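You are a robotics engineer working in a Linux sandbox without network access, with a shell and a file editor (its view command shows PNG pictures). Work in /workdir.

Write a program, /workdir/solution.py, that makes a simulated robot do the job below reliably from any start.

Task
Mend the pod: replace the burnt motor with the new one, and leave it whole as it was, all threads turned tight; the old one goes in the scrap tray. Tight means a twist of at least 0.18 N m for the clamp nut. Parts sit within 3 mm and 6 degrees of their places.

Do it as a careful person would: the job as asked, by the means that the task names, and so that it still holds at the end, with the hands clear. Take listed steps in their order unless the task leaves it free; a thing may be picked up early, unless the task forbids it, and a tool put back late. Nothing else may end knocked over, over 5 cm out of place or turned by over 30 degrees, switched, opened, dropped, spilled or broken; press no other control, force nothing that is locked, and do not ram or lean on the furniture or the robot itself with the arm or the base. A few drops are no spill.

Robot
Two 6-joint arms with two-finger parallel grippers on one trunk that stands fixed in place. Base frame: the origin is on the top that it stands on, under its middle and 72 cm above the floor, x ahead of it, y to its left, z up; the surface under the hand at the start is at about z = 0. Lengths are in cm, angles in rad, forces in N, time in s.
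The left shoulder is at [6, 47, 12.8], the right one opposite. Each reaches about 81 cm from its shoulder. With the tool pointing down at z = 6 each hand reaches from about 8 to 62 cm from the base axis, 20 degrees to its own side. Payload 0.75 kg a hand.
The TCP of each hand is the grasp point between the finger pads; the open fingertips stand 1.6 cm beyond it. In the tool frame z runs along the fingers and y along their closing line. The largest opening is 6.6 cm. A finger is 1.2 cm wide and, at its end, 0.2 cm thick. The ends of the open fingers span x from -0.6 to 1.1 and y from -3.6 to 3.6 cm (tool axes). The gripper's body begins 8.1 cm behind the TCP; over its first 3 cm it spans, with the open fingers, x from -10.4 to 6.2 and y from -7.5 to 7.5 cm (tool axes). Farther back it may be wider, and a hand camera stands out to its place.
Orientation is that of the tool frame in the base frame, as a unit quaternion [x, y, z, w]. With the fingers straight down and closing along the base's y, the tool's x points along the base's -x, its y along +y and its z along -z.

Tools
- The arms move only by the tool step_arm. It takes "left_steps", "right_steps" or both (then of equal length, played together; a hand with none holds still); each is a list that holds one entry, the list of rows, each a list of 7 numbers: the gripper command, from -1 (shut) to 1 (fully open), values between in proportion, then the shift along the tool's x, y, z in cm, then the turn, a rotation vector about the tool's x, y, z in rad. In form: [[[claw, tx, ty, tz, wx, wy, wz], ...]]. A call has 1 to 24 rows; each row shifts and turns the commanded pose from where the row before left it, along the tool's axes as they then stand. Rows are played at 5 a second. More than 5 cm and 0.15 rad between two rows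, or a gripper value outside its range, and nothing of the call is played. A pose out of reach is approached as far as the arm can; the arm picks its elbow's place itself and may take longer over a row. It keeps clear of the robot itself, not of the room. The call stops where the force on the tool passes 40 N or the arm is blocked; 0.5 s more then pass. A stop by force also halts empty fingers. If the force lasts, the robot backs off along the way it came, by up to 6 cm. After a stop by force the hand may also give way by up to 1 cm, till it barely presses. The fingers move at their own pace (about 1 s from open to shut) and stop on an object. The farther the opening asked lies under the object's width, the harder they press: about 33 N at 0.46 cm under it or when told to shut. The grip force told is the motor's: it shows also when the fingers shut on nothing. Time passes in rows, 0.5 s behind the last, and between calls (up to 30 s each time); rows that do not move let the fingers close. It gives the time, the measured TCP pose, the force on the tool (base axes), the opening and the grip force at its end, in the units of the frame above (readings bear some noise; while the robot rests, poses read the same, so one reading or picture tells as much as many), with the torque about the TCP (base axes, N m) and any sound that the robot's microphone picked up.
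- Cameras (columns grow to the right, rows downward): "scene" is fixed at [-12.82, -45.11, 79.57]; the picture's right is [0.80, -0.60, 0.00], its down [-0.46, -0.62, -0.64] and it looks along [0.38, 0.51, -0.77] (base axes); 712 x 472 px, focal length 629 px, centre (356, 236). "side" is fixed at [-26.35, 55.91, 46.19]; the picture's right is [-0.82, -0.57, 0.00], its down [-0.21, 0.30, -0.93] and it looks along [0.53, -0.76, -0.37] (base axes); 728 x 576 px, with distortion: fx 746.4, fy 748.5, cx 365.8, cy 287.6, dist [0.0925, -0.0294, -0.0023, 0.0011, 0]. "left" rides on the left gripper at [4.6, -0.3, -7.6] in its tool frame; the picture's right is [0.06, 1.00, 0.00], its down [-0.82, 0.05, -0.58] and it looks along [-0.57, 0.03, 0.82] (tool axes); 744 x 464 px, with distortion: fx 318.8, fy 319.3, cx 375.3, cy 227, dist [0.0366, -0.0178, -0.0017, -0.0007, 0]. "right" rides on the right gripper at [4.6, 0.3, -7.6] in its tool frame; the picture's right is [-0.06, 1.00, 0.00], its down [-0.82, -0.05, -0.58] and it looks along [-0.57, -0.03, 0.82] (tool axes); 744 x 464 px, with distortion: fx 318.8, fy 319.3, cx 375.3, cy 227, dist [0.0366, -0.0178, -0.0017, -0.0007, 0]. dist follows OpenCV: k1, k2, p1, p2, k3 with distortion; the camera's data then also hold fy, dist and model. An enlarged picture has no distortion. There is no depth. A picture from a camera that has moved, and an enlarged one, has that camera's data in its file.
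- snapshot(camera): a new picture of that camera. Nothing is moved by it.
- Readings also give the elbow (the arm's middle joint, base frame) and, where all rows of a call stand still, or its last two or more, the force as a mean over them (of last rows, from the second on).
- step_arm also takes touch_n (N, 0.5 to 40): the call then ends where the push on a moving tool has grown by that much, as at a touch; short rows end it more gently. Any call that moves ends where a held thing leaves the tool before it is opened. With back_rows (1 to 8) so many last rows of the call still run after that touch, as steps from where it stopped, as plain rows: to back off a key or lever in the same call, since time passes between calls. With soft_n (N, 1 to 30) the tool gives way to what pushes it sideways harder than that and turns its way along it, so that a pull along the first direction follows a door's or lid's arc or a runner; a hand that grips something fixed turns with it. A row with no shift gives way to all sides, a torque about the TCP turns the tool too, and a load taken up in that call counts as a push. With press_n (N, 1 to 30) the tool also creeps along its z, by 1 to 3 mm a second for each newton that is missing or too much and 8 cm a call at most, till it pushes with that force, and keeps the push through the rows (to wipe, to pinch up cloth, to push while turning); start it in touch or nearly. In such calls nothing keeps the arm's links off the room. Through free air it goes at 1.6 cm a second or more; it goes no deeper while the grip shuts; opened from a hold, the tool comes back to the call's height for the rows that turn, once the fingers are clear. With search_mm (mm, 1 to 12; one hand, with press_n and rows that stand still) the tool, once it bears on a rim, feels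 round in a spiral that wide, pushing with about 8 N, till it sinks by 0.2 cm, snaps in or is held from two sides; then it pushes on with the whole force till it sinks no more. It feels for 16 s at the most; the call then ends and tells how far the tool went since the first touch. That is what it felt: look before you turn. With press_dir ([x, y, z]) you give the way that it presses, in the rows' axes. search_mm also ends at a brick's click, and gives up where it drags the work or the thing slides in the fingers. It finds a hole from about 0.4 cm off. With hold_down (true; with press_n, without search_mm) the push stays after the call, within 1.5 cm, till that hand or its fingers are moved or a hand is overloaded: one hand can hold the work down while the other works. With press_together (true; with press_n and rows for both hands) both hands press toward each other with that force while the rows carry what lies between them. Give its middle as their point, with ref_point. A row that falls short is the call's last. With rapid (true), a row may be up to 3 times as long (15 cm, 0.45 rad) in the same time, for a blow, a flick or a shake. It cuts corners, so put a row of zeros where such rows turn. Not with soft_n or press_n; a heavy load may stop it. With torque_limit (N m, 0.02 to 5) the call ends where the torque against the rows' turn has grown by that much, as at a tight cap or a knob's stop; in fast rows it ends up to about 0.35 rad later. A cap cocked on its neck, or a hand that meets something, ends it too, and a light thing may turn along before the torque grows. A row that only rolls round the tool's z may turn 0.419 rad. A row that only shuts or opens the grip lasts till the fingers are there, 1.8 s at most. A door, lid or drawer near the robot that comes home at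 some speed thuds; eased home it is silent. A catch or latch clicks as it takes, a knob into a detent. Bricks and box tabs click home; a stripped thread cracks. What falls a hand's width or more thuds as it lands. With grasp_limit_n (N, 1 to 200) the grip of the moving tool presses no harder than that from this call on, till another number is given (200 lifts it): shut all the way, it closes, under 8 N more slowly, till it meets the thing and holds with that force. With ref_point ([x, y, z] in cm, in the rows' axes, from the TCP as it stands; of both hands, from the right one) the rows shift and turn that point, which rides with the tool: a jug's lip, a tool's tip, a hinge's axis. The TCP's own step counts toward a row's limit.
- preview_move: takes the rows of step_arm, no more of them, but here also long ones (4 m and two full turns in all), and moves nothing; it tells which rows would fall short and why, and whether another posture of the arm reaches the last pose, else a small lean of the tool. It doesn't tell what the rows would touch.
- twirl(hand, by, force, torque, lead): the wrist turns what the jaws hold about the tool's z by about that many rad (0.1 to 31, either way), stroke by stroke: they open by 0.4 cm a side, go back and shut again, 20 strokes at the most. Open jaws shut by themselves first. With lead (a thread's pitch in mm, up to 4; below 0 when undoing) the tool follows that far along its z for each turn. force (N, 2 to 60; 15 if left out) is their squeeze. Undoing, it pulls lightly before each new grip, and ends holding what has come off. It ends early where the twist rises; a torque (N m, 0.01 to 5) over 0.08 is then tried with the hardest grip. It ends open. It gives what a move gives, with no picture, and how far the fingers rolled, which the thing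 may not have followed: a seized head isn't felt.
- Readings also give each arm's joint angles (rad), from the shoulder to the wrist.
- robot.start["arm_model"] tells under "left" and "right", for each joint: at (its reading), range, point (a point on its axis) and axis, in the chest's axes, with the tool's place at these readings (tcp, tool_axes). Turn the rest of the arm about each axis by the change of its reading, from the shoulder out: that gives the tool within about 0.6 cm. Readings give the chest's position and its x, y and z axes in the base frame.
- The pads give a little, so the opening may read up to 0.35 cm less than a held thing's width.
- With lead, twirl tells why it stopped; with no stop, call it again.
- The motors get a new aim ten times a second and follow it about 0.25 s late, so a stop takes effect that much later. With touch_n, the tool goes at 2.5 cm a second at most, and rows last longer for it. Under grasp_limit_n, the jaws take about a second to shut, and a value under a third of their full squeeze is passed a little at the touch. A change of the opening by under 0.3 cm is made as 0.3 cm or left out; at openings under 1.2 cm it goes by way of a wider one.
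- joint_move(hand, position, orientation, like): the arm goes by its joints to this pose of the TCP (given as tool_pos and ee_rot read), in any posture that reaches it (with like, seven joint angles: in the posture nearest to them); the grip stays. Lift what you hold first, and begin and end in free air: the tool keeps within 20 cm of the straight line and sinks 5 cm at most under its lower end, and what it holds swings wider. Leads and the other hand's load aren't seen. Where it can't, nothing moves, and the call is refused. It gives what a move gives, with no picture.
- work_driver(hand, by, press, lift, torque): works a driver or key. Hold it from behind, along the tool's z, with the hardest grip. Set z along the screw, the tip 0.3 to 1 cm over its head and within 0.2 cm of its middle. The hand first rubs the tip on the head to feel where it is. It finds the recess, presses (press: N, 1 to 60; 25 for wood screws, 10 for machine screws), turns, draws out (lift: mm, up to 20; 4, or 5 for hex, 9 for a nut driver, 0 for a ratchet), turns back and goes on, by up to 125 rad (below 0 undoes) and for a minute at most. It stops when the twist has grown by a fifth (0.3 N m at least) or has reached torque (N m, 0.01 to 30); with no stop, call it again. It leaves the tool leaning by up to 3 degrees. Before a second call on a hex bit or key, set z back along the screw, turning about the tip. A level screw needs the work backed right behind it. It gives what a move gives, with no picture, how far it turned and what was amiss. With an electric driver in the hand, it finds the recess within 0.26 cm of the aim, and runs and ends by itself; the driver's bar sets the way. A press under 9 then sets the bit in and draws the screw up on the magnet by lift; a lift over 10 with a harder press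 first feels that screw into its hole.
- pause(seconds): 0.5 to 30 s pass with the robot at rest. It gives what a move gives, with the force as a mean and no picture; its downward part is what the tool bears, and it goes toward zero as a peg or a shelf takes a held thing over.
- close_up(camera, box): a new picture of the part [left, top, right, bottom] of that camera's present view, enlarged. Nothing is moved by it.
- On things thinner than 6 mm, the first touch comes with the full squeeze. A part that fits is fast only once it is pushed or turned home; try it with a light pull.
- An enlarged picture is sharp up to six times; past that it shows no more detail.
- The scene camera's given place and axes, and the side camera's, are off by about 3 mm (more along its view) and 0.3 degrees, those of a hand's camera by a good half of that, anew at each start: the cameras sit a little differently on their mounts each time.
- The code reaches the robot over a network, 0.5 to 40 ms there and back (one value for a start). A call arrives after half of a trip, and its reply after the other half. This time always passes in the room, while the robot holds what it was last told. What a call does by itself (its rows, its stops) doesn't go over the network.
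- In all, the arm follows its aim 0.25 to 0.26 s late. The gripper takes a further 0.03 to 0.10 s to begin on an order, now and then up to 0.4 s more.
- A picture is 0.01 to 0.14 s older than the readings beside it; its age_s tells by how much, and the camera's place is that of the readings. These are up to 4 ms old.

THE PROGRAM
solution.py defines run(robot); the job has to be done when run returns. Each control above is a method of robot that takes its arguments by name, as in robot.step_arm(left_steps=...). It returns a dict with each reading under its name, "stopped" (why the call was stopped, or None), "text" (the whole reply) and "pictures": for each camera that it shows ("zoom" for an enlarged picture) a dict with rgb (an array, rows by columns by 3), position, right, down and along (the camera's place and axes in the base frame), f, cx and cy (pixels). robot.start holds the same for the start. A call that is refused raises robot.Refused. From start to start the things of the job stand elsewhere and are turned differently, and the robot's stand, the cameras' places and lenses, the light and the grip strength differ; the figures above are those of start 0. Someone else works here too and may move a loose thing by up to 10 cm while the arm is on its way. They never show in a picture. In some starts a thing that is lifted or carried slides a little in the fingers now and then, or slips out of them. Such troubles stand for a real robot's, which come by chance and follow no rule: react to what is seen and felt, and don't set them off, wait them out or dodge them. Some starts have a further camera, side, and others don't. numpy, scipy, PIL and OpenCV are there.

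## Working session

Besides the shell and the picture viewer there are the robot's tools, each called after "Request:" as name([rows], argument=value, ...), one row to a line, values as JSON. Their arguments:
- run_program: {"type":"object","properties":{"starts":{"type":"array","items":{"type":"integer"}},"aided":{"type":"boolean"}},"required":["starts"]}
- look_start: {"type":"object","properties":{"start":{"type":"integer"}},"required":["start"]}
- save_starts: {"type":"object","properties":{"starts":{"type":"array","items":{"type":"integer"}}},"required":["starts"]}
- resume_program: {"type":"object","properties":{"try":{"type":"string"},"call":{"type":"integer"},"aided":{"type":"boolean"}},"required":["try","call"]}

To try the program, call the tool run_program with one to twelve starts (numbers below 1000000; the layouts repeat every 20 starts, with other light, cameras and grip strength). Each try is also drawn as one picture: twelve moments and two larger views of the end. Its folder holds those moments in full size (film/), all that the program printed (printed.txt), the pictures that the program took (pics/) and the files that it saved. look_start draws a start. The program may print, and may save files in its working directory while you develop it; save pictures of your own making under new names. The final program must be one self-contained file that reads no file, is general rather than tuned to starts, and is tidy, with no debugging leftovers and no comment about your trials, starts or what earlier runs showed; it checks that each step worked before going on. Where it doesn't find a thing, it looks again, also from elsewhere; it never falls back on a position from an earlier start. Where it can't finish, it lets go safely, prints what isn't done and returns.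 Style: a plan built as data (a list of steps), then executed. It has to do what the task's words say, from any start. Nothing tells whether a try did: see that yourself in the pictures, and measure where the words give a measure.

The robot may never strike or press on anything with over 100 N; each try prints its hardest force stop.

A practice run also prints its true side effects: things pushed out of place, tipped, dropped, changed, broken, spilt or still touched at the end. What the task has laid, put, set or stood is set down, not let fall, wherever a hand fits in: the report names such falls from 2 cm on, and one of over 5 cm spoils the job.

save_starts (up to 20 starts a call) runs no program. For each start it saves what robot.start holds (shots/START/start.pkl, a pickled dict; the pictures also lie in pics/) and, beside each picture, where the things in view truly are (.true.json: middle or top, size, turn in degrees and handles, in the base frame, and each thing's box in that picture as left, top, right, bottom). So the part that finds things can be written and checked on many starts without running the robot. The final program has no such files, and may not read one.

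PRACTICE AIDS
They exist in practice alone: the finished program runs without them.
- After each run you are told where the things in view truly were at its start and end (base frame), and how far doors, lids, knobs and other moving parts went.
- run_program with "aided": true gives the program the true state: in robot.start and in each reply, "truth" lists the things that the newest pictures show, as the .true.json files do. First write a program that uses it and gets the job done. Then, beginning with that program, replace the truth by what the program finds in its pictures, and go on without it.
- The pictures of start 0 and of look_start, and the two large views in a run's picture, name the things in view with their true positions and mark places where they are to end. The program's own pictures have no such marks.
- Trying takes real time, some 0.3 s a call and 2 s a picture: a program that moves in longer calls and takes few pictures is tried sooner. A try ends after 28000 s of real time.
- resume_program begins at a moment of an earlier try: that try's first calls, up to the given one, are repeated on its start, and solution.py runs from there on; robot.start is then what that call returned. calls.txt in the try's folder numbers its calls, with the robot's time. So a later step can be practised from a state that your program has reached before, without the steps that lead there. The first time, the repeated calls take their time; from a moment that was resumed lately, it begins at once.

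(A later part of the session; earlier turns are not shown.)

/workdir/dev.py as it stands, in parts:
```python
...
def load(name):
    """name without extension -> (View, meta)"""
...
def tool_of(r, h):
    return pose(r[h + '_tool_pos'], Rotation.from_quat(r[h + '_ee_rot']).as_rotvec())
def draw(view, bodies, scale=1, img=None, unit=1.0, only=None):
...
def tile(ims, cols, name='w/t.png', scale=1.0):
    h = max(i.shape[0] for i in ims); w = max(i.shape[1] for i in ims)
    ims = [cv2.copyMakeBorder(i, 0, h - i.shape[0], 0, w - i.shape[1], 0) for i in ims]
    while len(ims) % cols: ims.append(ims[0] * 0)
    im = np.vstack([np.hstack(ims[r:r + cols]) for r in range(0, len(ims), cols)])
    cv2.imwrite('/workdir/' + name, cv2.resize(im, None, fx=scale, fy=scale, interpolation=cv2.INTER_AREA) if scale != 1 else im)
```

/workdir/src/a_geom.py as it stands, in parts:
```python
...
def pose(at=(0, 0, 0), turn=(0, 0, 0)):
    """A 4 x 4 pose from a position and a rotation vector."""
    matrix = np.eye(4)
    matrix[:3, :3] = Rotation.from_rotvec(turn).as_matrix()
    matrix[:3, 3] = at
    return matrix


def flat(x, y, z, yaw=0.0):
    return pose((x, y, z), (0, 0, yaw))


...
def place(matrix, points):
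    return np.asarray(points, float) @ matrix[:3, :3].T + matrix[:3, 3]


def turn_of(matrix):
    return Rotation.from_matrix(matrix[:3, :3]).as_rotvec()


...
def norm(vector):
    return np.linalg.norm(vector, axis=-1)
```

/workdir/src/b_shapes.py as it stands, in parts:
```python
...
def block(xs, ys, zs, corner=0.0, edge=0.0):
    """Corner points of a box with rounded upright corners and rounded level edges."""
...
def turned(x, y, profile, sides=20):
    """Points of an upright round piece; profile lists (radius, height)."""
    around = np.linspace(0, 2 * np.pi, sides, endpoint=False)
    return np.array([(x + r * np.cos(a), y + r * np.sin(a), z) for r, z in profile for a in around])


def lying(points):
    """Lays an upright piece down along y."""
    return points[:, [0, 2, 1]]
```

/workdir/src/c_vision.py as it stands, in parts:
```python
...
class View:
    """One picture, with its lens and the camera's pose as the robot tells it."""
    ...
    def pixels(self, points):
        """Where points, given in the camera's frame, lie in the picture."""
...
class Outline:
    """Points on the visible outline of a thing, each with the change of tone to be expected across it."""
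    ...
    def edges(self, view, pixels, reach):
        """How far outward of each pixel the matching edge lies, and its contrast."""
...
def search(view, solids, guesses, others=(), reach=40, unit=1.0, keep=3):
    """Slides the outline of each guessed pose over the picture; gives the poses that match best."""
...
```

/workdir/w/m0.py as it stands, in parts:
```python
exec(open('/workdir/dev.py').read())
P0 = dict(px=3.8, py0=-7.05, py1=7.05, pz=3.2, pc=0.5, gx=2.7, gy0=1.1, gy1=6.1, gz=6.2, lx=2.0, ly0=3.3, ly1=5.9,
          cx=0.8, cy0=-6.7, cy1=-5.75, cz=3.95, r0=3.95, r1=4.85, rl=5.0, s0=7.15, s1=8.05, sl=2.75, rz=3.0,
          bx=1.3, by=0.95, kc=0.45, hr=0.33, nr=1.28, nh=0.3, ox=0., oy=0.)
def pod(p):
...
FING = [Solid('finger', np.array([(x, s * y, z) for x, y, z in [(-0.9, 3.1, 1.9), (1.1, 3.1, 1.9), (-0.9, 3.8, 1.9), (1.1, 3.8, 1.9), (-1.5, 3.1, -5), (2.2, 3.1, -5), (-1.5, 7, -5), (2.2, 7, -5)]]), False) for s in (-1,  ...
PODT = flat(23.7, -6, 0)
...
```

View /workdir/w/t.png

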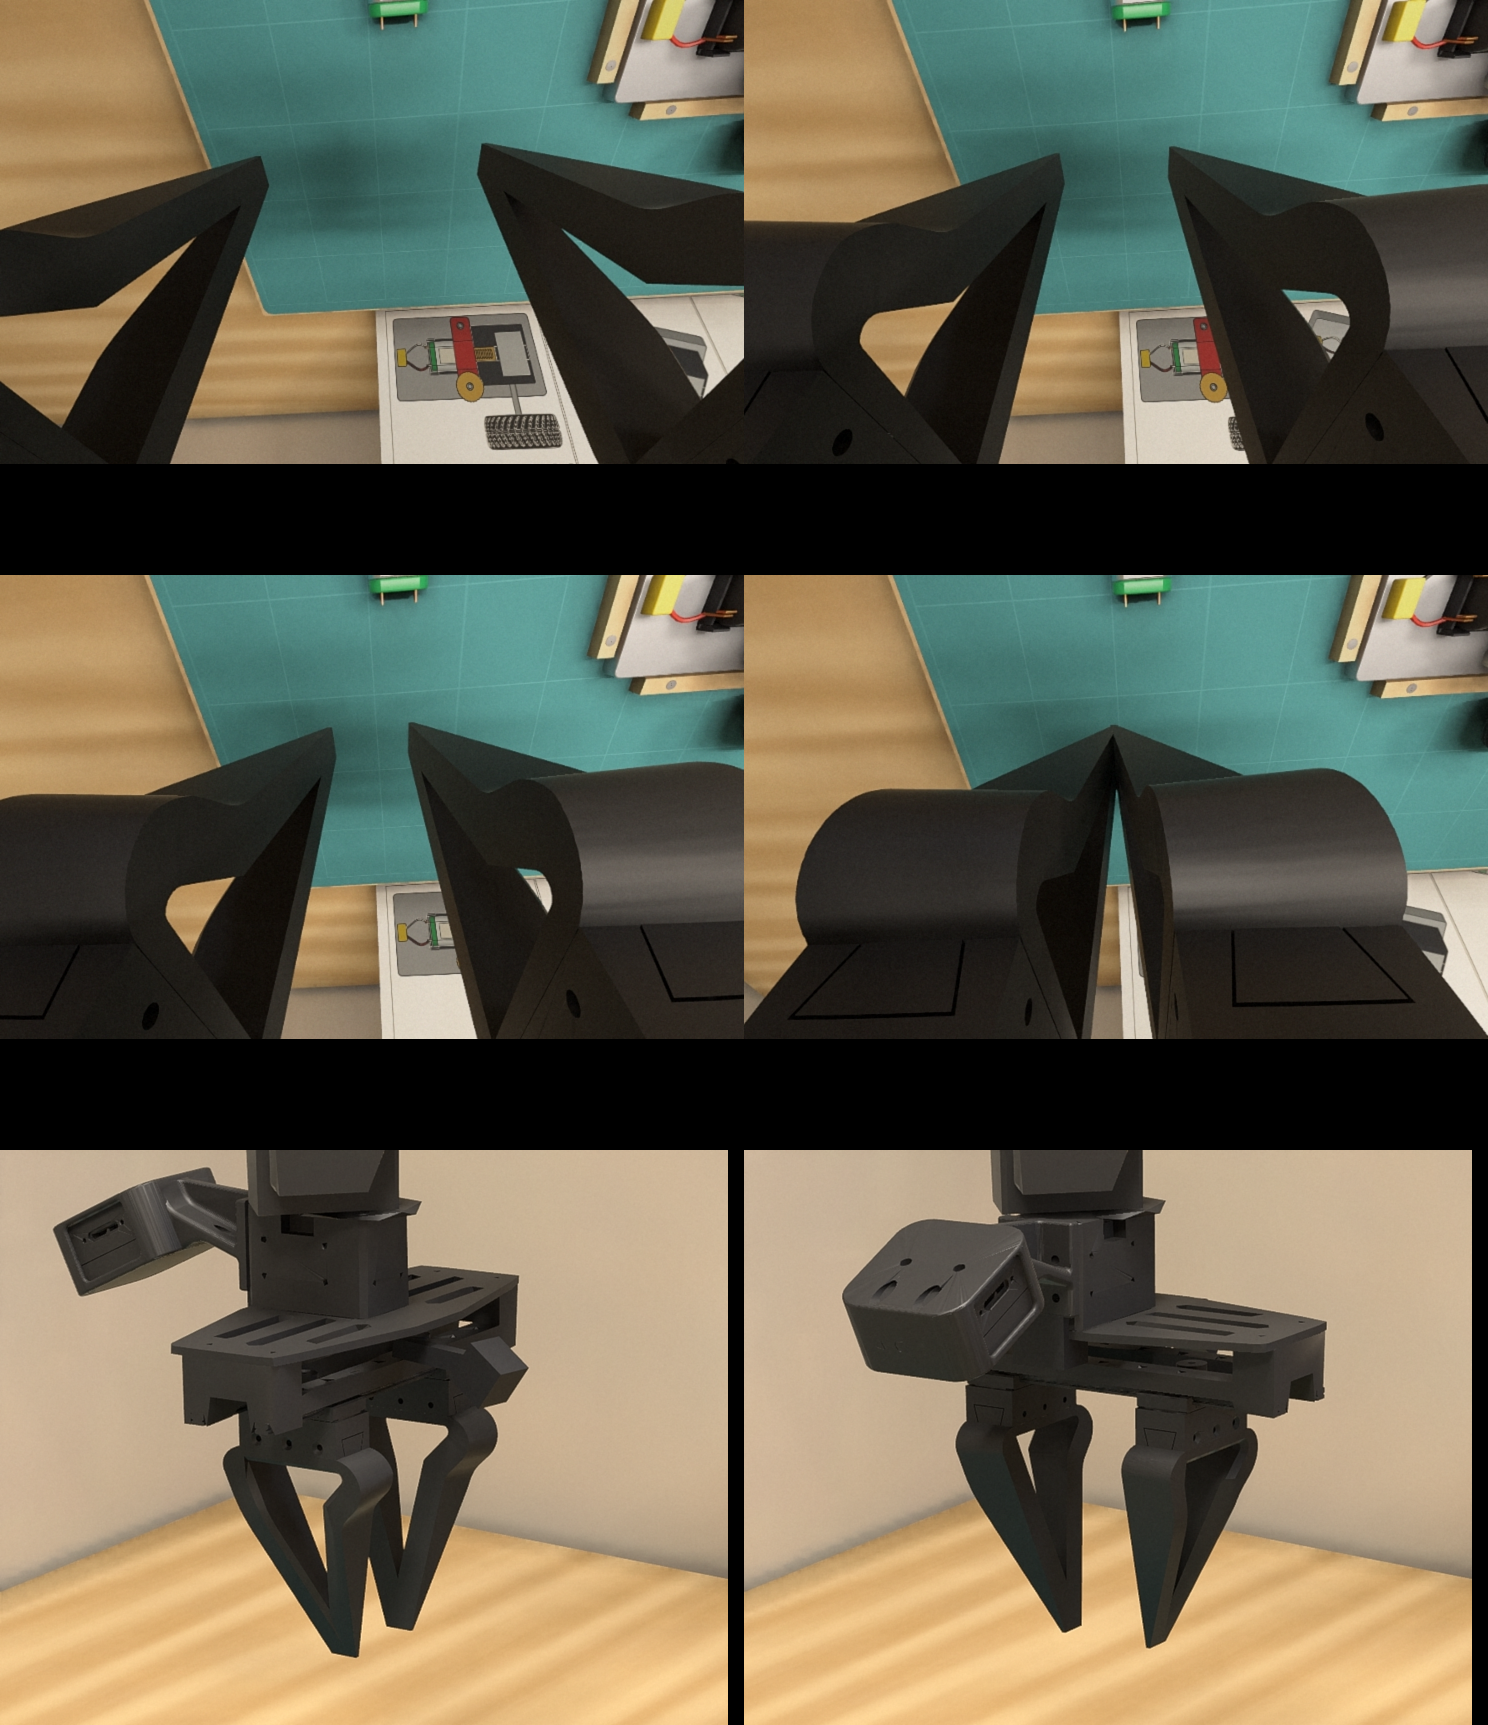

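```bash
cd /workdir; cat > w/ba.py <<'EOF'
exec(open('/workdir/dev.py').read())
_S = Solid
class Solid(_S):
    def __init__(self, colour, points, traced=True):
        _S.__init__(self, colour, points, traced)
        self.raw = np.asarray(points, float)
        self.idx = ConvexHull(points).vertices
def bary(o, solids, where):
    """for each outline point: owner, raw index a, raw index b, t"""
    out = np.zeros((len(o.points), 3))
    for n in np.unique(o.owners):
        s = solids[n]; c = place(where, s.points)
        ring = cv2.convexHull((c[:, :2] / c[:, 2:] * 1000).astype(np.float32), returnPoints=False)[:, 0]
        a, b = ring, np.roll(ring, -1)
        P = o.points[o.owners == n]
        A, D = s.points[a], s.points[b] - s.points[a]
        t = np.clip(np.einsum('pkc,kc->pk', P[:, None] - A, D) / (D * D).sum(1), 0, 1)
        k = norm(P[:, None] - A - t[..., None] * D).argmin(1)
        out[o.owners == n] = np.c_[s.idx[a[k]], s.idx[b[k]], t[np.arange(len(P)), k]]
    return out
def rebuild(solids, owners, B):
    P = np.zeros((len(owners), 3))
    for n in np.unique(owners):
        m = owners == n; r = solids[n].raw; t = B[m, 2:3]
        P[m] = r[B[m, 0].astype(int)] * (1 - t) + r[B[m, 1].astype(int)] * t
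    return P
def bundle(model, p, free, obs, iters=(6, 4, 3, 3), psig=0.3):
    """obs: dict(view, where, prior, slack, others(fn or list), unit, arg, group, post)"""
    p = dict(p); p0 = dict(p)
    groups = {}
    for i, ob in enumerate(obs): groups.setdefault(ob.get('group', i), []).append(ob)
    gl = list(groups.values()); nf = len(free)
    for reach in iters:
        cache = {}
        def models(arg):
            if arg not in cache: cache[arg] = [model(p, arg)] + [model({**p, k: p[k] + 1e-3}, arg) for k in free]
            return cache[arg]
        N = nf + 6 * len(gl); H = np.zeros((N, N)); g = np.zeros(N); shares = []
        for gi, group in enumerate(gl):
            sl = np.arange(nf + 6 * gi, nf + 6 * gi + 6); ob0 = group[0]
            w = ob0['where']
            for ob in group:
                v, u = ob['view'], ob.get('unit', 1.0); Ms = models(ob.get('arg'))
                o = Outline(v, Ms[0], w, ob.get('others', []), 4 * u)
                if len(o.points) < 5: shares.append(0); continue
                px = v.pixels(place(w, o.points)); off, c = o.edges(v, px, round(reach * u)); B = bary(o, Ms[0], w)
                base = rebuild(Ms[0], o.owners, B); px0 = v.pixels(place(w, base))
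                f = lambda W, P: np.sum((v.pixels(place(W, P)) - px0) * o.normals, 1) / u
                J = np.column_stack([f(w, rebuild(m, o.owners, B)) / 1e-3 for m in Ms[1:]] + [f(w @ pose(k[:3], k[3:]), base) / 1e-4 for k in np.eye(6) * 1e-4])
                r = off / u; wt = np.clip(2 * c - 0.3, 0, 1) / (1 + (r / (reach / 3)) ** 2) ** 2 * ob.get('w', 1)
                ix = np.r_[np.arange(nf), sl]
                H[np.ix_(ix, ix)] += J.T @ (J * wt[:, None]); g[ix] += J.T @ (wt * r)
                shares.append(((np.abs(r) < 1.2) & (c > 0.25)).mean())
            s2 = np.square(ob0['slack']); H[sl, sl] += 1 / s2; g[sl] += gap(w, ob0['prior']) / s2
        H[np.arange(nf), np.arange(nf)] += 1 / psig ** 2; g[:nf] += np.array([p0[k] - p[k] for k in free]) / psig ** 2
        d = np.linalg.solve(H, g); sd = np.sqrt(np.diag(np.linalg.inv(H)))
        for k, x in zip(free, d): p[k] += x
        for gi, group in enumerate(gl):
            x = d[nf + 6 * gi: nf + 6 * gi + 6]; w = group[0]['where'] @ pose(x[:3], x[3:])
            for ob in group: ob['where'] = w
        print('reach', reach, 'share', np.round(np.mean(shares), 3))
    print(', '.join('%s=%.3f(%.3f)' % (k, p[k], s) for k, s in zip(free, sd)))
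    return p
EOF
cat > w/m1.py <<'EOF'
exec(open('/workdir/w/ba.py').read())
F0 = dict(x0=-0.1, x1=0.65, t=0.15, zt=1.45, x2=-1.7, x3=1.9, t2=1.6, y0=0.0, y2=0.0)
def fingers(p, width):
    pts = np.array([(x, y, p['zt']) for x in (p['x0'], p['x1']) for y in (p['y0'], p['t'])] + [(x, y, -2.0) for x in (p['x2'], p['x3']) for y in (p['y2'], p['t2'])])
    rest = block((-3.5, 2.2), (-0.05, 2.5), (-6.5, -1.7))
    return [Solid('finger', (q + (0, width / 2, 0)) * (1, s, 1), tr) for q, tr in ((pts, True), (rest, False)) for s in (-1, 1)]
if __name__ == '__main__':
    obs = []
    for n in ['f+1.0', 'f+0.5', 'f+0.0', 'f-0.3', 'f-0.6']:
        v, d = load('runs/004_start0/' + n)
        prior = inv(v.pose) @ tool_of(d['last'], 'right') @ pose((0.21, -0.1, 0))
        obs.append(dict(view=v, where=prior, prior=prior, slack=[0.001, 0.001, 0.001, 1e-4, 1e-4, 1e-4], arg=d['last']['right_grip_width'], group='a'))
    p = bundle(fingers, F0, list(F0), obs, (14, 14, 10, 8, 6, 4, 3, 3), 1.0)
    tile([draw(o['view'], [(fingers(p, o['arg']), o['where'])])[100:330] for o in obs[:4]], 2)
    pickle.dump(p, open('w/fing.pkl', 'wb'))
EOF
python3 w/m1.py
```

```text
reach 14 share 0.205
reach 14 share 0.695
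reach 10 share 0.824
reach 8 share 0.827
reach 6 share 0.792
reach 4 share 0.747
reach 3 share 0.678
reach 3 share 0.658
x0=-0.114(0.030), x1=0.845(0.023), t=0.123(0.054), zt=1.424(0.050), x2=-1.217(0.093), x3=1.545(0.172), t2=1.541(0.672), y0=-0.054(0.011), y2=0.254(0.047)
```

View /workdir/w/t.png

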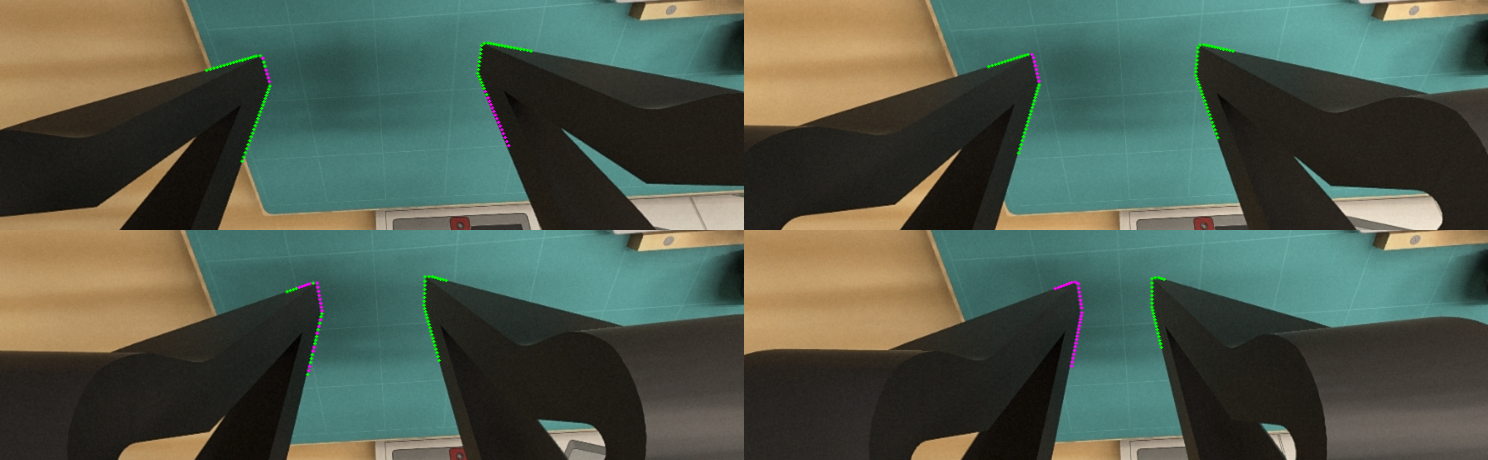

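```bash
cd /workdir; cat > w/t.py <<'EOF'
exec(open('/workdir/dev.py').read())
ims=[]
for i in range(20):
    s=pickle.load(open(f'shots/{i}/start.pkl','rb'))
    out=''
    for h in ('left','right'):
        p=s['pictures'][h]; v=View(p); m=inv(tool_of(s,h))@v.pose
        out+=f" {h} {m[:3,3].round(1)} along {m[:3,2].round(2)} r {m[:3,0].round(2)} f {p['f']} {p['rgb'].shape[:2]}"
    print(i,out, p.get('dist',[0])[0])
    ims.append(s['pictures']['right']['rgb'][:,:,::-1].copy())
tile([cv2.resize(i,(372,232),interpolation=cv2.INTER_AREA) for i in ims],4)
EOF
python3 w/t.py
```

```text
0  left [ 4.6 -0.2 -7.6] along [-0.57  0.03  0.82] r [0.06 1.   0.  ] f 318.8 (464, 744) right [ 4.7  0.3 -7.6] along [-0.57 -0.04  0.82] r [-0.06  1.    0.  ] f 318.8 (464, 744) 0.0366
1  left [ 4.7 -0.4 -7.6] along [-0.58  0.04  0.82] r [ 0.06  1.   -0.  ] f 318.8 (464, 744) right [ 4.6  0.3 -7.6] along [-0.58 -0.03  0.82] r [-0.06  1.    0.  ] f 318.8 (464, 744) 0.0366
2  left [ 4.7 -0.3 -7.6] along [-0.57  0.03  0.82] r [0.06 1.   0.  ] f 318.8 (464, 744) right [ 4.6  0.3 -7.6] along [-0.57 -0.04  0.82] r [-0.06  1.    0.  ] f 318.8 (464, 744) 0.0366
3  left [ 4.6 -0.3 -7.6] along [-0.57  0.03  0.82] r [0.06 1.   0.  ] f 318.8 (464, 744) right [ 4.7  0.3 -7.6] along [-0.57 -0.03  0.82] r [-0.06  1.    0.  ] f 318.8 (464, 744) 0.0366
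4  left [ 4.6 -0.4 -7.6] along [-0.57  0.03  0.82] r [ 0.06  1.   -0.  ] f 318.8 (464, 744) right [ 4.7  0.3 -7.6] along [-0.57 -0.03  0.82] r [-0.06  1.   -0.  ] f 318.8 (464, 744) 0.0366
5  left [ 4.7 -0.3 -7.6] along [-0.57  0.04  0.82] r [ 0.06  1.   -0.  ] f 318.8 (464, 744) right [ 4.6  0.3 -7.6] along [-0.57 -0.03  0.82] r [-0.06  1.    0.  ] f 318.8 (464, 744) 0.0366
6  left [ 4.5 -0.3 -7.6] along [-0.57  0.04  0.82] r [ 0.06  1.   -0.  ] f 318.8 (464, 744) right [ 4.6  0.3 -7.6] along [-0.58 -0.03  0.82] r [-0.06  1.    0.  ] f 318.8 (464, 744) 0.0366
7  left [ 4.7 -0.4 -7.6] along [-0.57  0.04  0.82] r [ 0.06  1.   -0.  ] f 318.8 (464, 744) right [ 4.7  0.3 -7.6] along [-0.57 -0.03  0.82] r [-0.06  1.    0.  ] f 318.8 (464, 744) 0.0366
8  left [ 4.7 -0.4 -7.6] along [-0.57  0.03  0.82] r [ 0.06  1.   -0.  ] f 318.8 (464, 744) right [ 4.7  0.3 -7.6] along [-0.57 -0.04  0.82] r [-0.06  1.    0.  ] f 318.8 (464, 744) 0.0366
9  left [ 4.6 -0.4 -7.6] along [-0.58  0.04  0.82] r [ 0.06  1.   -0.  ] f 318.8 (464, 744) right [ 4.6  0.3 -7.6] along [-0.57 -0.03  0.82] r [-0.06  1.   -0.  ] f 318.8 (464, 744) 0.0366
10  left [ 4.8 -0.3 -7.6] along [-0.58  0.03  0.82] r [0.06 1.   0.  ] f 318.8 (464, 744) right [ 4.6  0.2 -7.6] along [-0.57 -0.04  0.82] r [-0.06  1.    0.  ] f 318.8 (464, 744) 0.0366
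11  left [ 4.5 -0.2 -7.6] along [-0.57  0.03  0.82] r [0.06 1.   0.  ] f 318.8 (464, 744) right [ 4.7  0.3 -7.6] along [-0.58 -0.03  0.82] r [-0.06  1.    0.  ] f 318.8 (464, 744) 0.0366
12  left [ 4.7 -0.2 -7.6] along [-0.57  0.03  0.82] r [0.06 1.   0.  ] f 318.8 (464, 744) right [ 4.7  0.2 -7.6] along [-0.57 -0.04  0.82] r [-0.06  1.    0.  ] f 318.8 (464, 744) 0.0366
13  left [ 4.6 -0.2 -7.6] along [-0.57  0.03  0.82] r [0.06 1.   0.  ] f 318.8 (464, 744) right [ 4.7  0.2 -7.6] along [-0.57 -0.04  0.82] r [-0.06  1.    0.  ] f 318.8 (464, 744) 0.0366
14  left [ 4.6 -0.3 -7.6] along [-0.58  0.04  0.82] r [ 0.06  1.   -0.  ] f 318.8 (464, 744) right [ 4.7  0.3 -7.6] along [-0.57 -0.03  0.82] r [-0.06  1.    0.  ] f 318.8 (464, 744) 0.0366
15  left [ 4.7 -0.3 -7.6] along [-0.58  0.03  0.82] r [ 0.06  1.   -0.  ] f 318.8 (464, 744) right [ 4.6  0.3 -7.6] along [-0.57 -0.04  0.82] r [-0.06  1.    0.  ] f 318.8 (464, 744) 0.0366
16  left [ 4.7 -0.3 -7.6] along [-0.57  0.04  0.82] r [ 0.06  1.   -0.  ] f 318.8 (464, 744) right [ 4.6  0.3 -7.6] along [-0.57 -0.04  0.82] r [-0.06  1.    0.  ] f 318.8 (464, 744) 0.0366
17  left [ 4.7 -0.3 -7.6] along [-0.57  0.04  0.82] r [ 0.06  1.   -0.  ] f 318.8 (464, 744) right [ 4.6  0.3 -7.6] along [-0.57 -0.03  0.82] r [-0.06  1.   -0.  ] f 318.8 (464, 744) 0.0366
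18  left [ 4.6 -0.2 -7.6] along [-0.58  0.04  0.82] r [ 0.06  1.   -0.  ] f 318.8 (464, 744) right [ 4.7  0.2 -7.6] along [-0.57 -0.03  0.82] r [-0.06  1.   -0.  ] f 318.8 (464, 744) 0.0366
19  left [ 4.6 -0.3 -7.6] along [-0.57  0.04  0.82] r [ 0.06  1.   -0.  ] f 318.8 (464, 744) right [ 4.7  0.3 -7.6] along [-0.57 -0.03  0.82] r [-0.06  1.    0.  ] f 318.8 (464, 744) 0.0366
```

View /workdir/w/t.png

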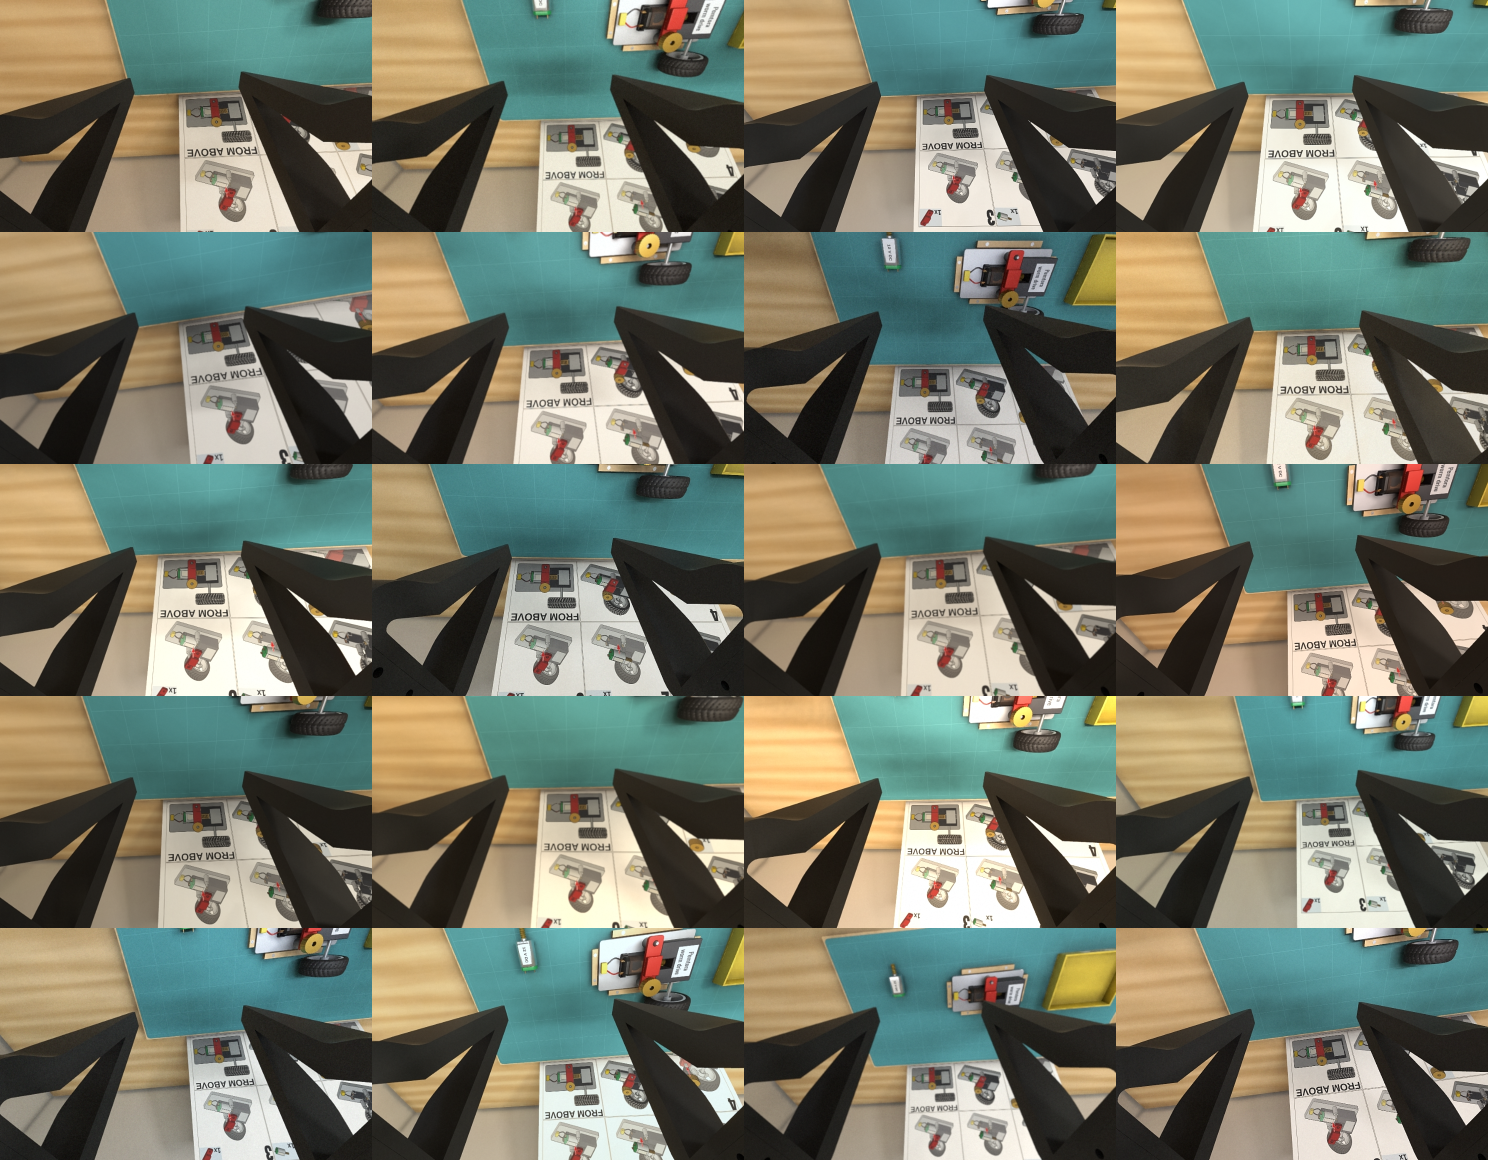

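```bash
cd /workdir; cat > w/m1b.py <<'EOF'
exec(open('/workdir/w/m1.py').read().split('if __name__')[0])
ms = []
for f in glob.glob('runs/004_start0/h*.pkl') + glob.glob('runs/003_start0/a??.pkl'):
    v, d = load(f[:-4]); ms.append(inv(tool_of(d['last'], 'right')) @ v.pose)
print('right', np.mean([m[:3, 3] for m in ms], 0), np.round(Rotation.from_matrix([m[:3, :3] for m in ms]).mean().as_rotvec(), 4).tolist(), np.std([m[:3, 3] for m in ms], 0))
MOUNT = {}
for h in ('left', 'right'):
    ms2 = []
    for i in range(20):
        s = pickle.load(open(f'shots/{i}/start.pkl', 'rb')); ms2.append(inv(tool_of(s, h)) @ View(s['pictures'][h]).pose)
    print(h, np.mean([m[:3, 3] for m in ms2], 0), np.round(Rotation.from_matrix([m[:3, :3] for m in ms2]).mean().as_rotvec(), 4).tolist())
MOUNT['right'] = pose(np.mean([m[:3, 3] for m in ms], 0), Rotation.from_matrix([m[:3, :3] for m in ms]).mean().as_rotvec())
MOUNT['left'] = np.diag([1, -1, 1, 1]) @ MOUNT['right'] @ np.diag([-1, 1, 1, 1])
print(turn_of(MOUNT['left']).round(4).tolist())
p = pickle.load(open('w/fing.pkl', 'rb')); p['y0'] = p['y2'] = 0
obs = []
for n in ['f+1.0', 'f+0.5', 'f+0.0', 'f-0.3', 'f-0.6']:
    v, d = load('runs/004_start0/' + n)
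    prior = inv(MOUNT['right'])
    obs.append(dict(view=v, where=prior @ pose((0.21, -0.1, 0)), prior=prior, slack=[0.15, 0.15, 0.15, 3e-3, 3e-3, 3e-3], arg=d['last']['right_grip_width'], group='a'))
for i in range(20):
    s = pickle.load(open(f'shots/{i}/start.pkl', 'rb'))
    for h in ('left', 'right'):
        v = View(s['pictures'][h]); v.raw = s['pictures'][h]['rgb']; prior = inv(MOUNT[h]); M = fingers(p, 6.59)
        w = search(v, M, [prior], reach=21, keep=1)[0]
        w = prior @ pose((inv(prior) @ w @ [0, 0, 1.5, 1])[:3] - (0, 0, 1.5))
        obs.append(dict(view=v, where=w, prior=prior, slack=[0.15, 0.15, 0.15, 3e-3, 3e-3, 3e-3], arg=6.59, w=0.3))
p = bundle(fingers, p, list(p), obs, (10, 8, 6, 4, 3, 3), 1.0)
G = np.array([gap(o['prior'], o['where']) for o in obs[4:]])
print(G[0], G[2]); print(G.mean(0), G.std(0)); print(G[1::2].mean(0), G[2::2].mean(0))
tile([draw(o['view'], [(fingers(p, o['arg']), o['where'])])[120:280, 190:560] for o in obs[:16]], 4)
pickle.dump(p, open('w/fing2.pkl', 'wb'))
EOF
python3 w/m1b.py
```

```text
right [ 4.659  0.289 -7.603] [-0.4689, -0.4975, 1.5744] [0.018 0.021 0.015]
left [ 4.643 -0.286 -7.615] [-0.4906, -0.4613, 1.4593]
right [ 4.647  0.274 -7.607] [-0.4686, -0.4983, 1.5745]
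[-0.4896, -0.4615, 1.4597]
reach 10 share 0.357
reach 8 share 0.876
reach 6 share 0.925
reach 4 share 0.925
reach 3 share 0.928
reach 3 share 0.926
x0=-0.105(0.027), x1=0.888(0.026), t=0.157(0.029), zt=1.569(0.034), x2=-1.368(0.062), x3=1.545(0.134), t2=1.926(0.501), y0=-0.014(0.008), y2=0.331(0.029)
[ 0.182 -0.085 -0.064 -0.     0.     0.   ] [ 0.18  -0.086 -0.06  -0.     0.     0.   ]
[-0.    -0.011  0.    -0.     0.     0.   ] [0.131 0.102 0.148 0.    0.    0.001]
[-0.    -0.04   0.018 -0.     0.     0.001] [-0.009  0.021 -0.015 -0.    -0.    -0.   ]
```

View /workdir/w/t.png

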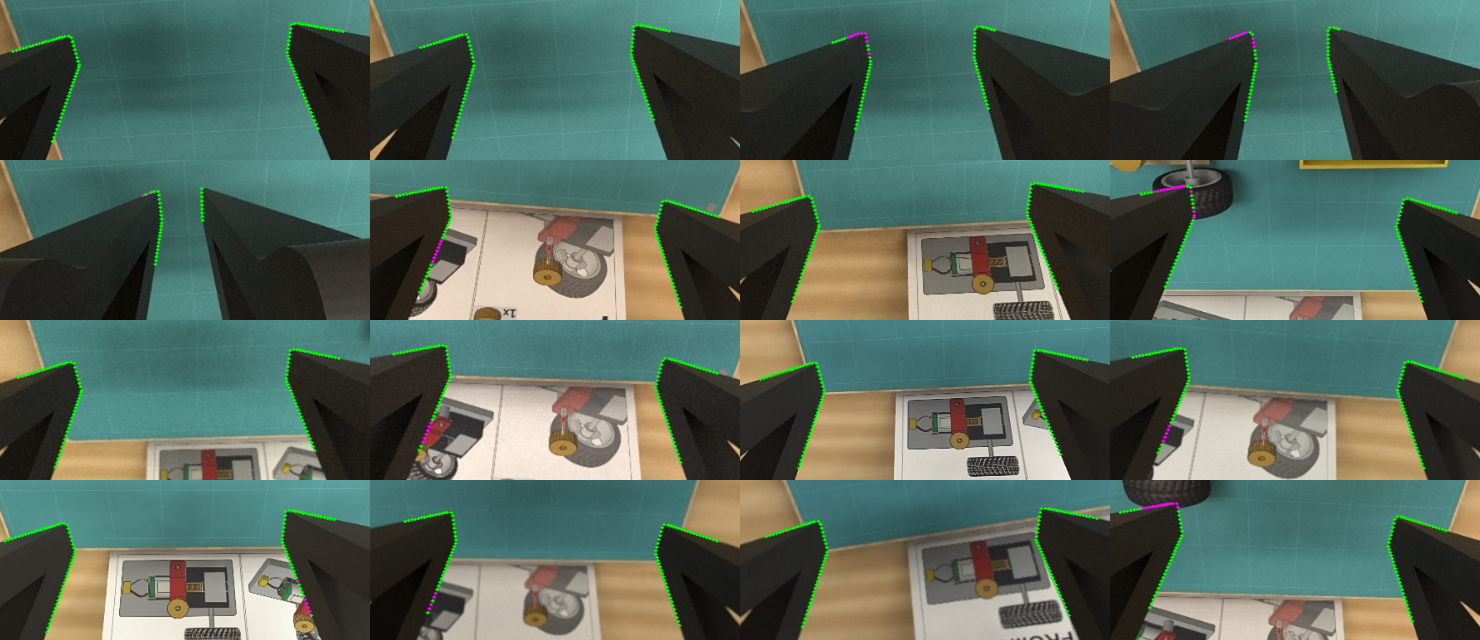

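```bash
cd /workdir; cat > w/m2.py <<'EOF'
exec(open('/workdir/w/ba.py').read())
exec(open('/workdir/w/m0.py').read().split("if __name__")[0].split('\n', 1)[1])
MR = pose((4.655, 0.285, -7.605), (-0.4688, -0.4978, 1.5744))
fits = pickle.load(open('w/a_fit.pkl', 'rb'))
obs = []
for i in range(11):
    oth = [(FING, inv(MR))]
    for suf, u in (('', 1), ('z', 2.0)):
        v, d = load('runs/003_start0/a%02d%s' % (i, suf))
        obs.append(dict(view=v, where=fits[i], prior=fits[i], slack=[1, 1, 1, .1, .1, .1], others=oth, unit=u, group=i, w=u * u / 4))
for n in ('004_zoom', '005_zoom'):
    v, d = load('runs/002_start0/pics/' + n); pr = inv(v.pose) @ PODT
    w = search(v, pod(P0), [pr], keep=1)[0]
    obs.append(dict(view=v, where=w, prior=pr, slack=[.5, .5, .5, .005, .005, .005], unit=1.5))
free = [k for k in P0 if k not in ('nh',)]
p = bundle(lambda p, a: pod(p), P0, free, obs, (6, 5, 4, 3, 3, 2, 2))
tile([draw(obs[i]['view'], [(pod(p), obs[i]['where'])] + obs[i].get('others', []), unit=1.5) for i in (1, 9, 11, 21, 22, 23)], 2)
EOF
python3 w/m2.py
```

```text
reach 6 share 0.684
reach 5 share 0.79
reach 4 share 0.799
reach 3 share 0.8
reach 3 share 0.801
reach 2 share 0.808
reach 2 share 0.805
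px=3.788(0.007), py0=-6.964(0.012), py1=6.989(0.016), pz=3.233(0.017), pc=0.410(0.029), gx=2.736(0.004), gy0=1.000(0.010), gy1=6.185(0.009), gz=6.202(0.007), lx=1.999(0.003), ly0=3.294(0.005), ly1=5.893(0.008), cx=0.796(0.006), cy0=-6.717(0.012), cy1=-5.825(0.012), cz=4.125(0.020), r0=3.886(0.016), r1=4.840(0.006), rl=5.028(0.008), s0=7.062(0.039), s1=8.030(0.011), sl=2.729(0.008), rz=3.008(0.015), bx=1.283(0.010), by=0.998(0.004), kc=0.386(0.018), hr=0.300(0.007), nr=1.266(0.004), ox=-0.005(0.004), oy=0.014(0.008)
```

View /workdir/w/t.png

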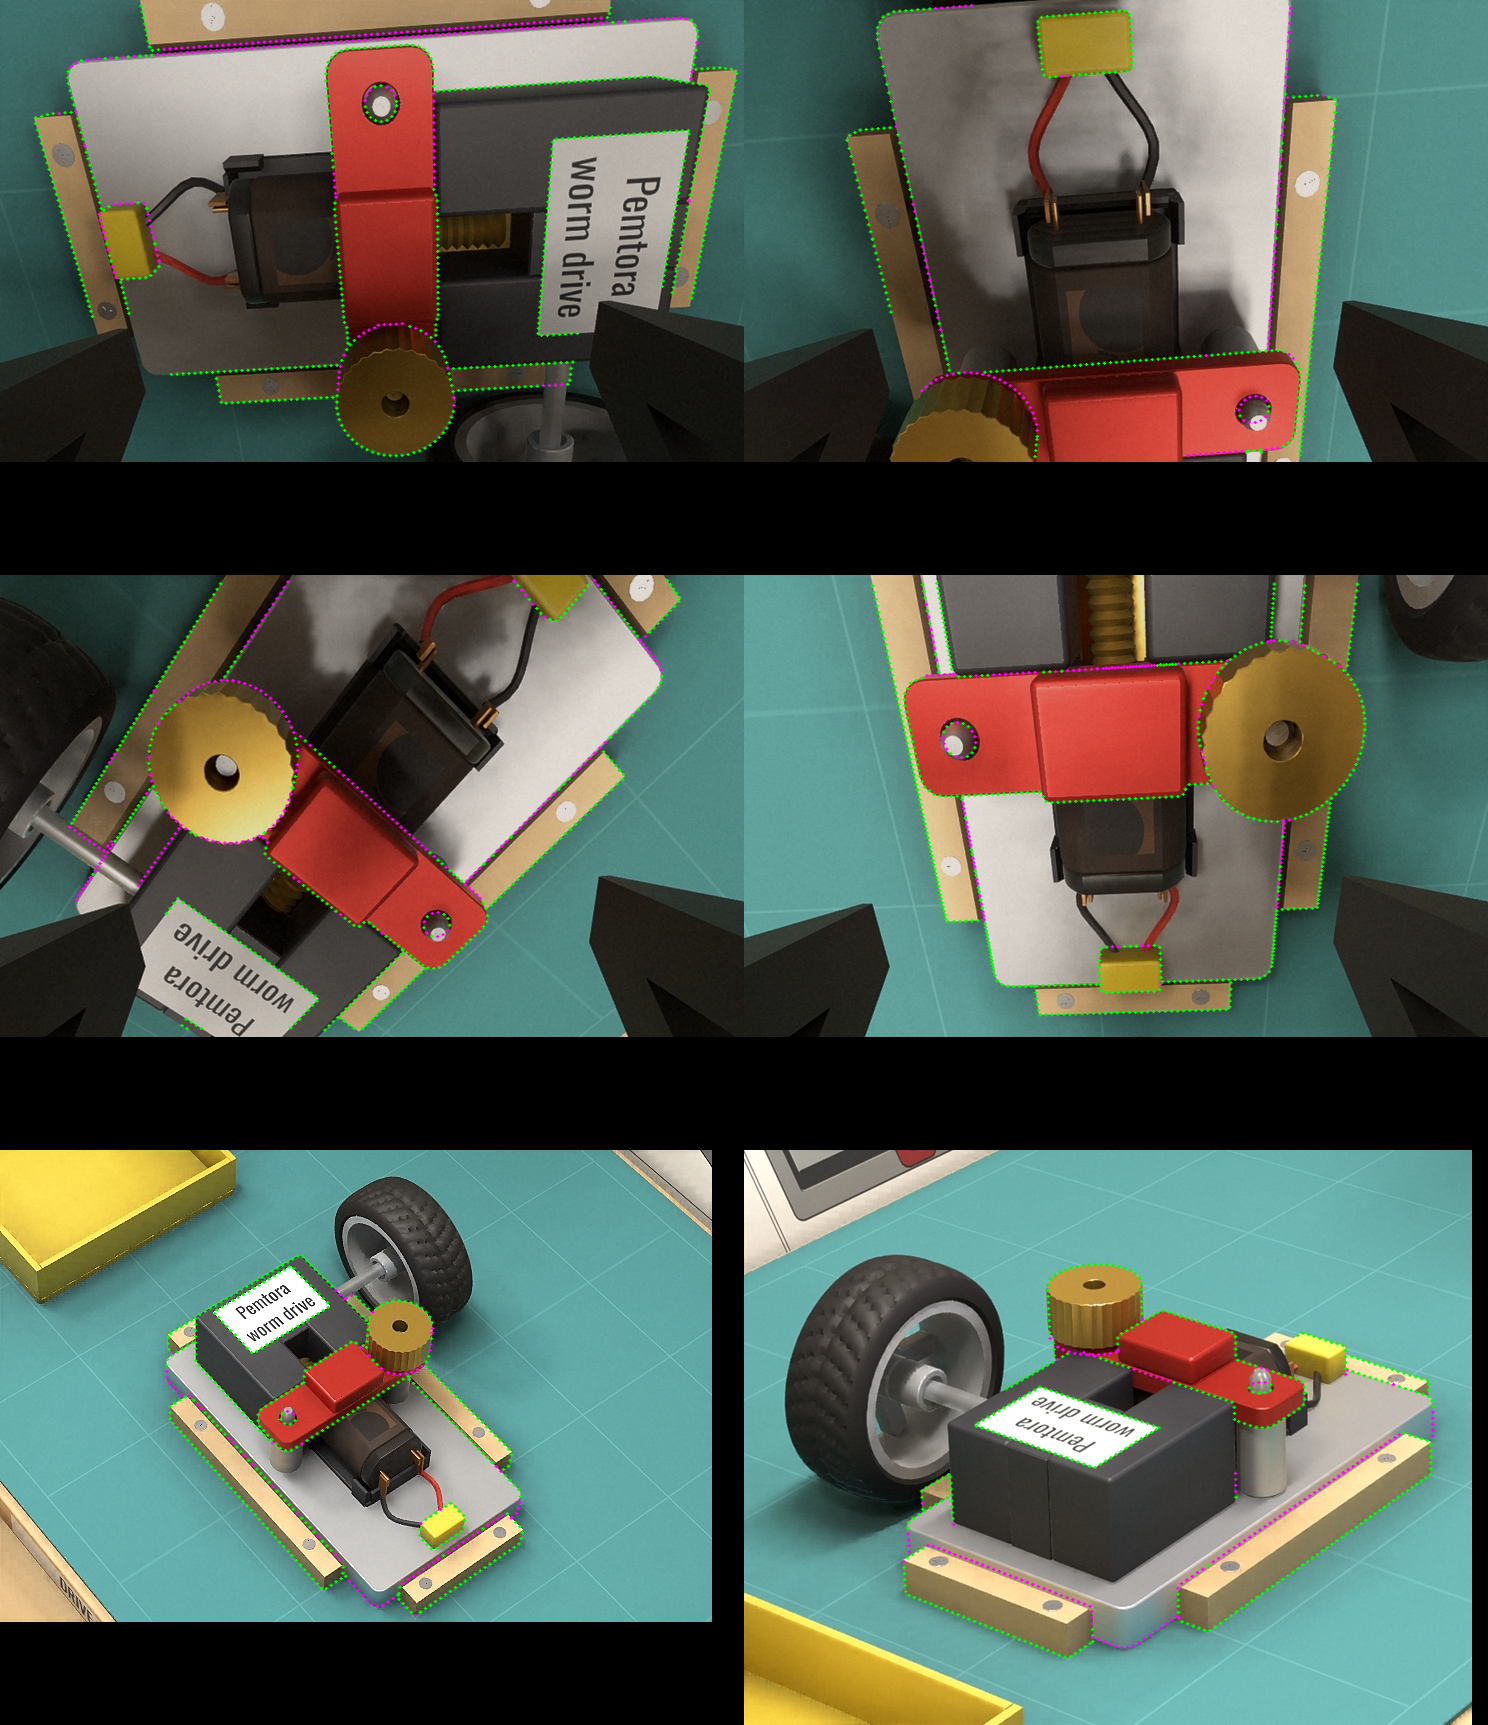

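```bash
cd /workdir; cat > w/m3.py <<'EOF'
exec(open('/workdir/w/ba.py').read())
Q0 = dict(c0=-2.9, c1=-2.4, c2=0.9, lx=0.75, l0=-2.0, l1=0.7, w0=1.5, w1=3.3, wr=0.42, r=1.4, gr=1.36, gf=1.07)
def can(y0, y1, r, f):
    a = np.linspace(-1, 1, 7) * np.arcsin(f / r)
    return np.array([(s * r * np.cos(t), y, r * np.sin(t)) for s in (-1, 1) for t in a for y in (y0, y1)])
def motor(p, arg=None):
    return [Solid('green', can(p['c0'], p['c1'], p['gr'], p['gf'])), Solid('steel', can(p['c1'], p['c2'], p['r'], 1.1)),
            Solid('paper', block((-p['lx'], p['lx']), (p['l0'], p['l1']), (1.1, 1.11))),
            Solid('steel', lying(turned(0, 0, [(0.4, p['c2']), (0.4, p['w0'])])), False),
            Solid('brass', lying(turned(0, 0, [(p['wr'], p['w0']), (p['wr'], p['w1'])]))),
            Solid('mat', block((-20, 20), (-20, 20), (-2, -1.1)), False)]
if __name__ == '__main__':
    obs = []; W = flat(19.9, -24.5, 3.1, np.pi / 2)
    for n, u, sl in (('006_zoom', 2.5, [.5, .5, .5, .004, .004, .004]), ('007_zoom', 2.5, [.5, .5, .5, .004, .004, .004]), ('018_right', 1, [.3, .3, .1, .03, .03, .03])):
        v, d = load('runs/002_start0/pics/' + n); pr = inv(v.pose) @ W
        w = search(v, motor(Q0), [pr], keep=1, unit=u, reach=21)[0]
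        obs.append(dict(view=v, where=w, prior=pr, slack=sl, unit=u))
    p = bundle(motor, Q0, [k for k in Q0 if k not in ('w1', 'r')], obs, (10, 8, 6, 5, 4, 3, 3, 2, 2))
    tile([draw(o['view'], [(motor(p), o['where'])], unit=1.5)[80:380, 150:550] for o in obs[:2]] + [draw(obs[2]['view'], [(motor(p), obs[2]['where'])], 2)[230:530, 550:950]], 3)
EOF
python3 w/m3.py
```

```text
reach 10 share 0.42
reach 8 share 0.616
reach 6 share 0.659
reach 5 share 0.676
reach 4 share 0.686
reach 3 share 0.679
reach 3 share 0.676
reach 2 share 0.679
reach 2 share 0.689
c0=-2.752(0.053), c1=-2.239(0.050), c2=0.454(0.072), lx=0.709(0.009), l0=-1.876(0.050), l1=0.749(0.052), w0=1.524(0.052), wr=0.414(0.016), gr=1.366(0.022), gf=1.058(0.037)
```

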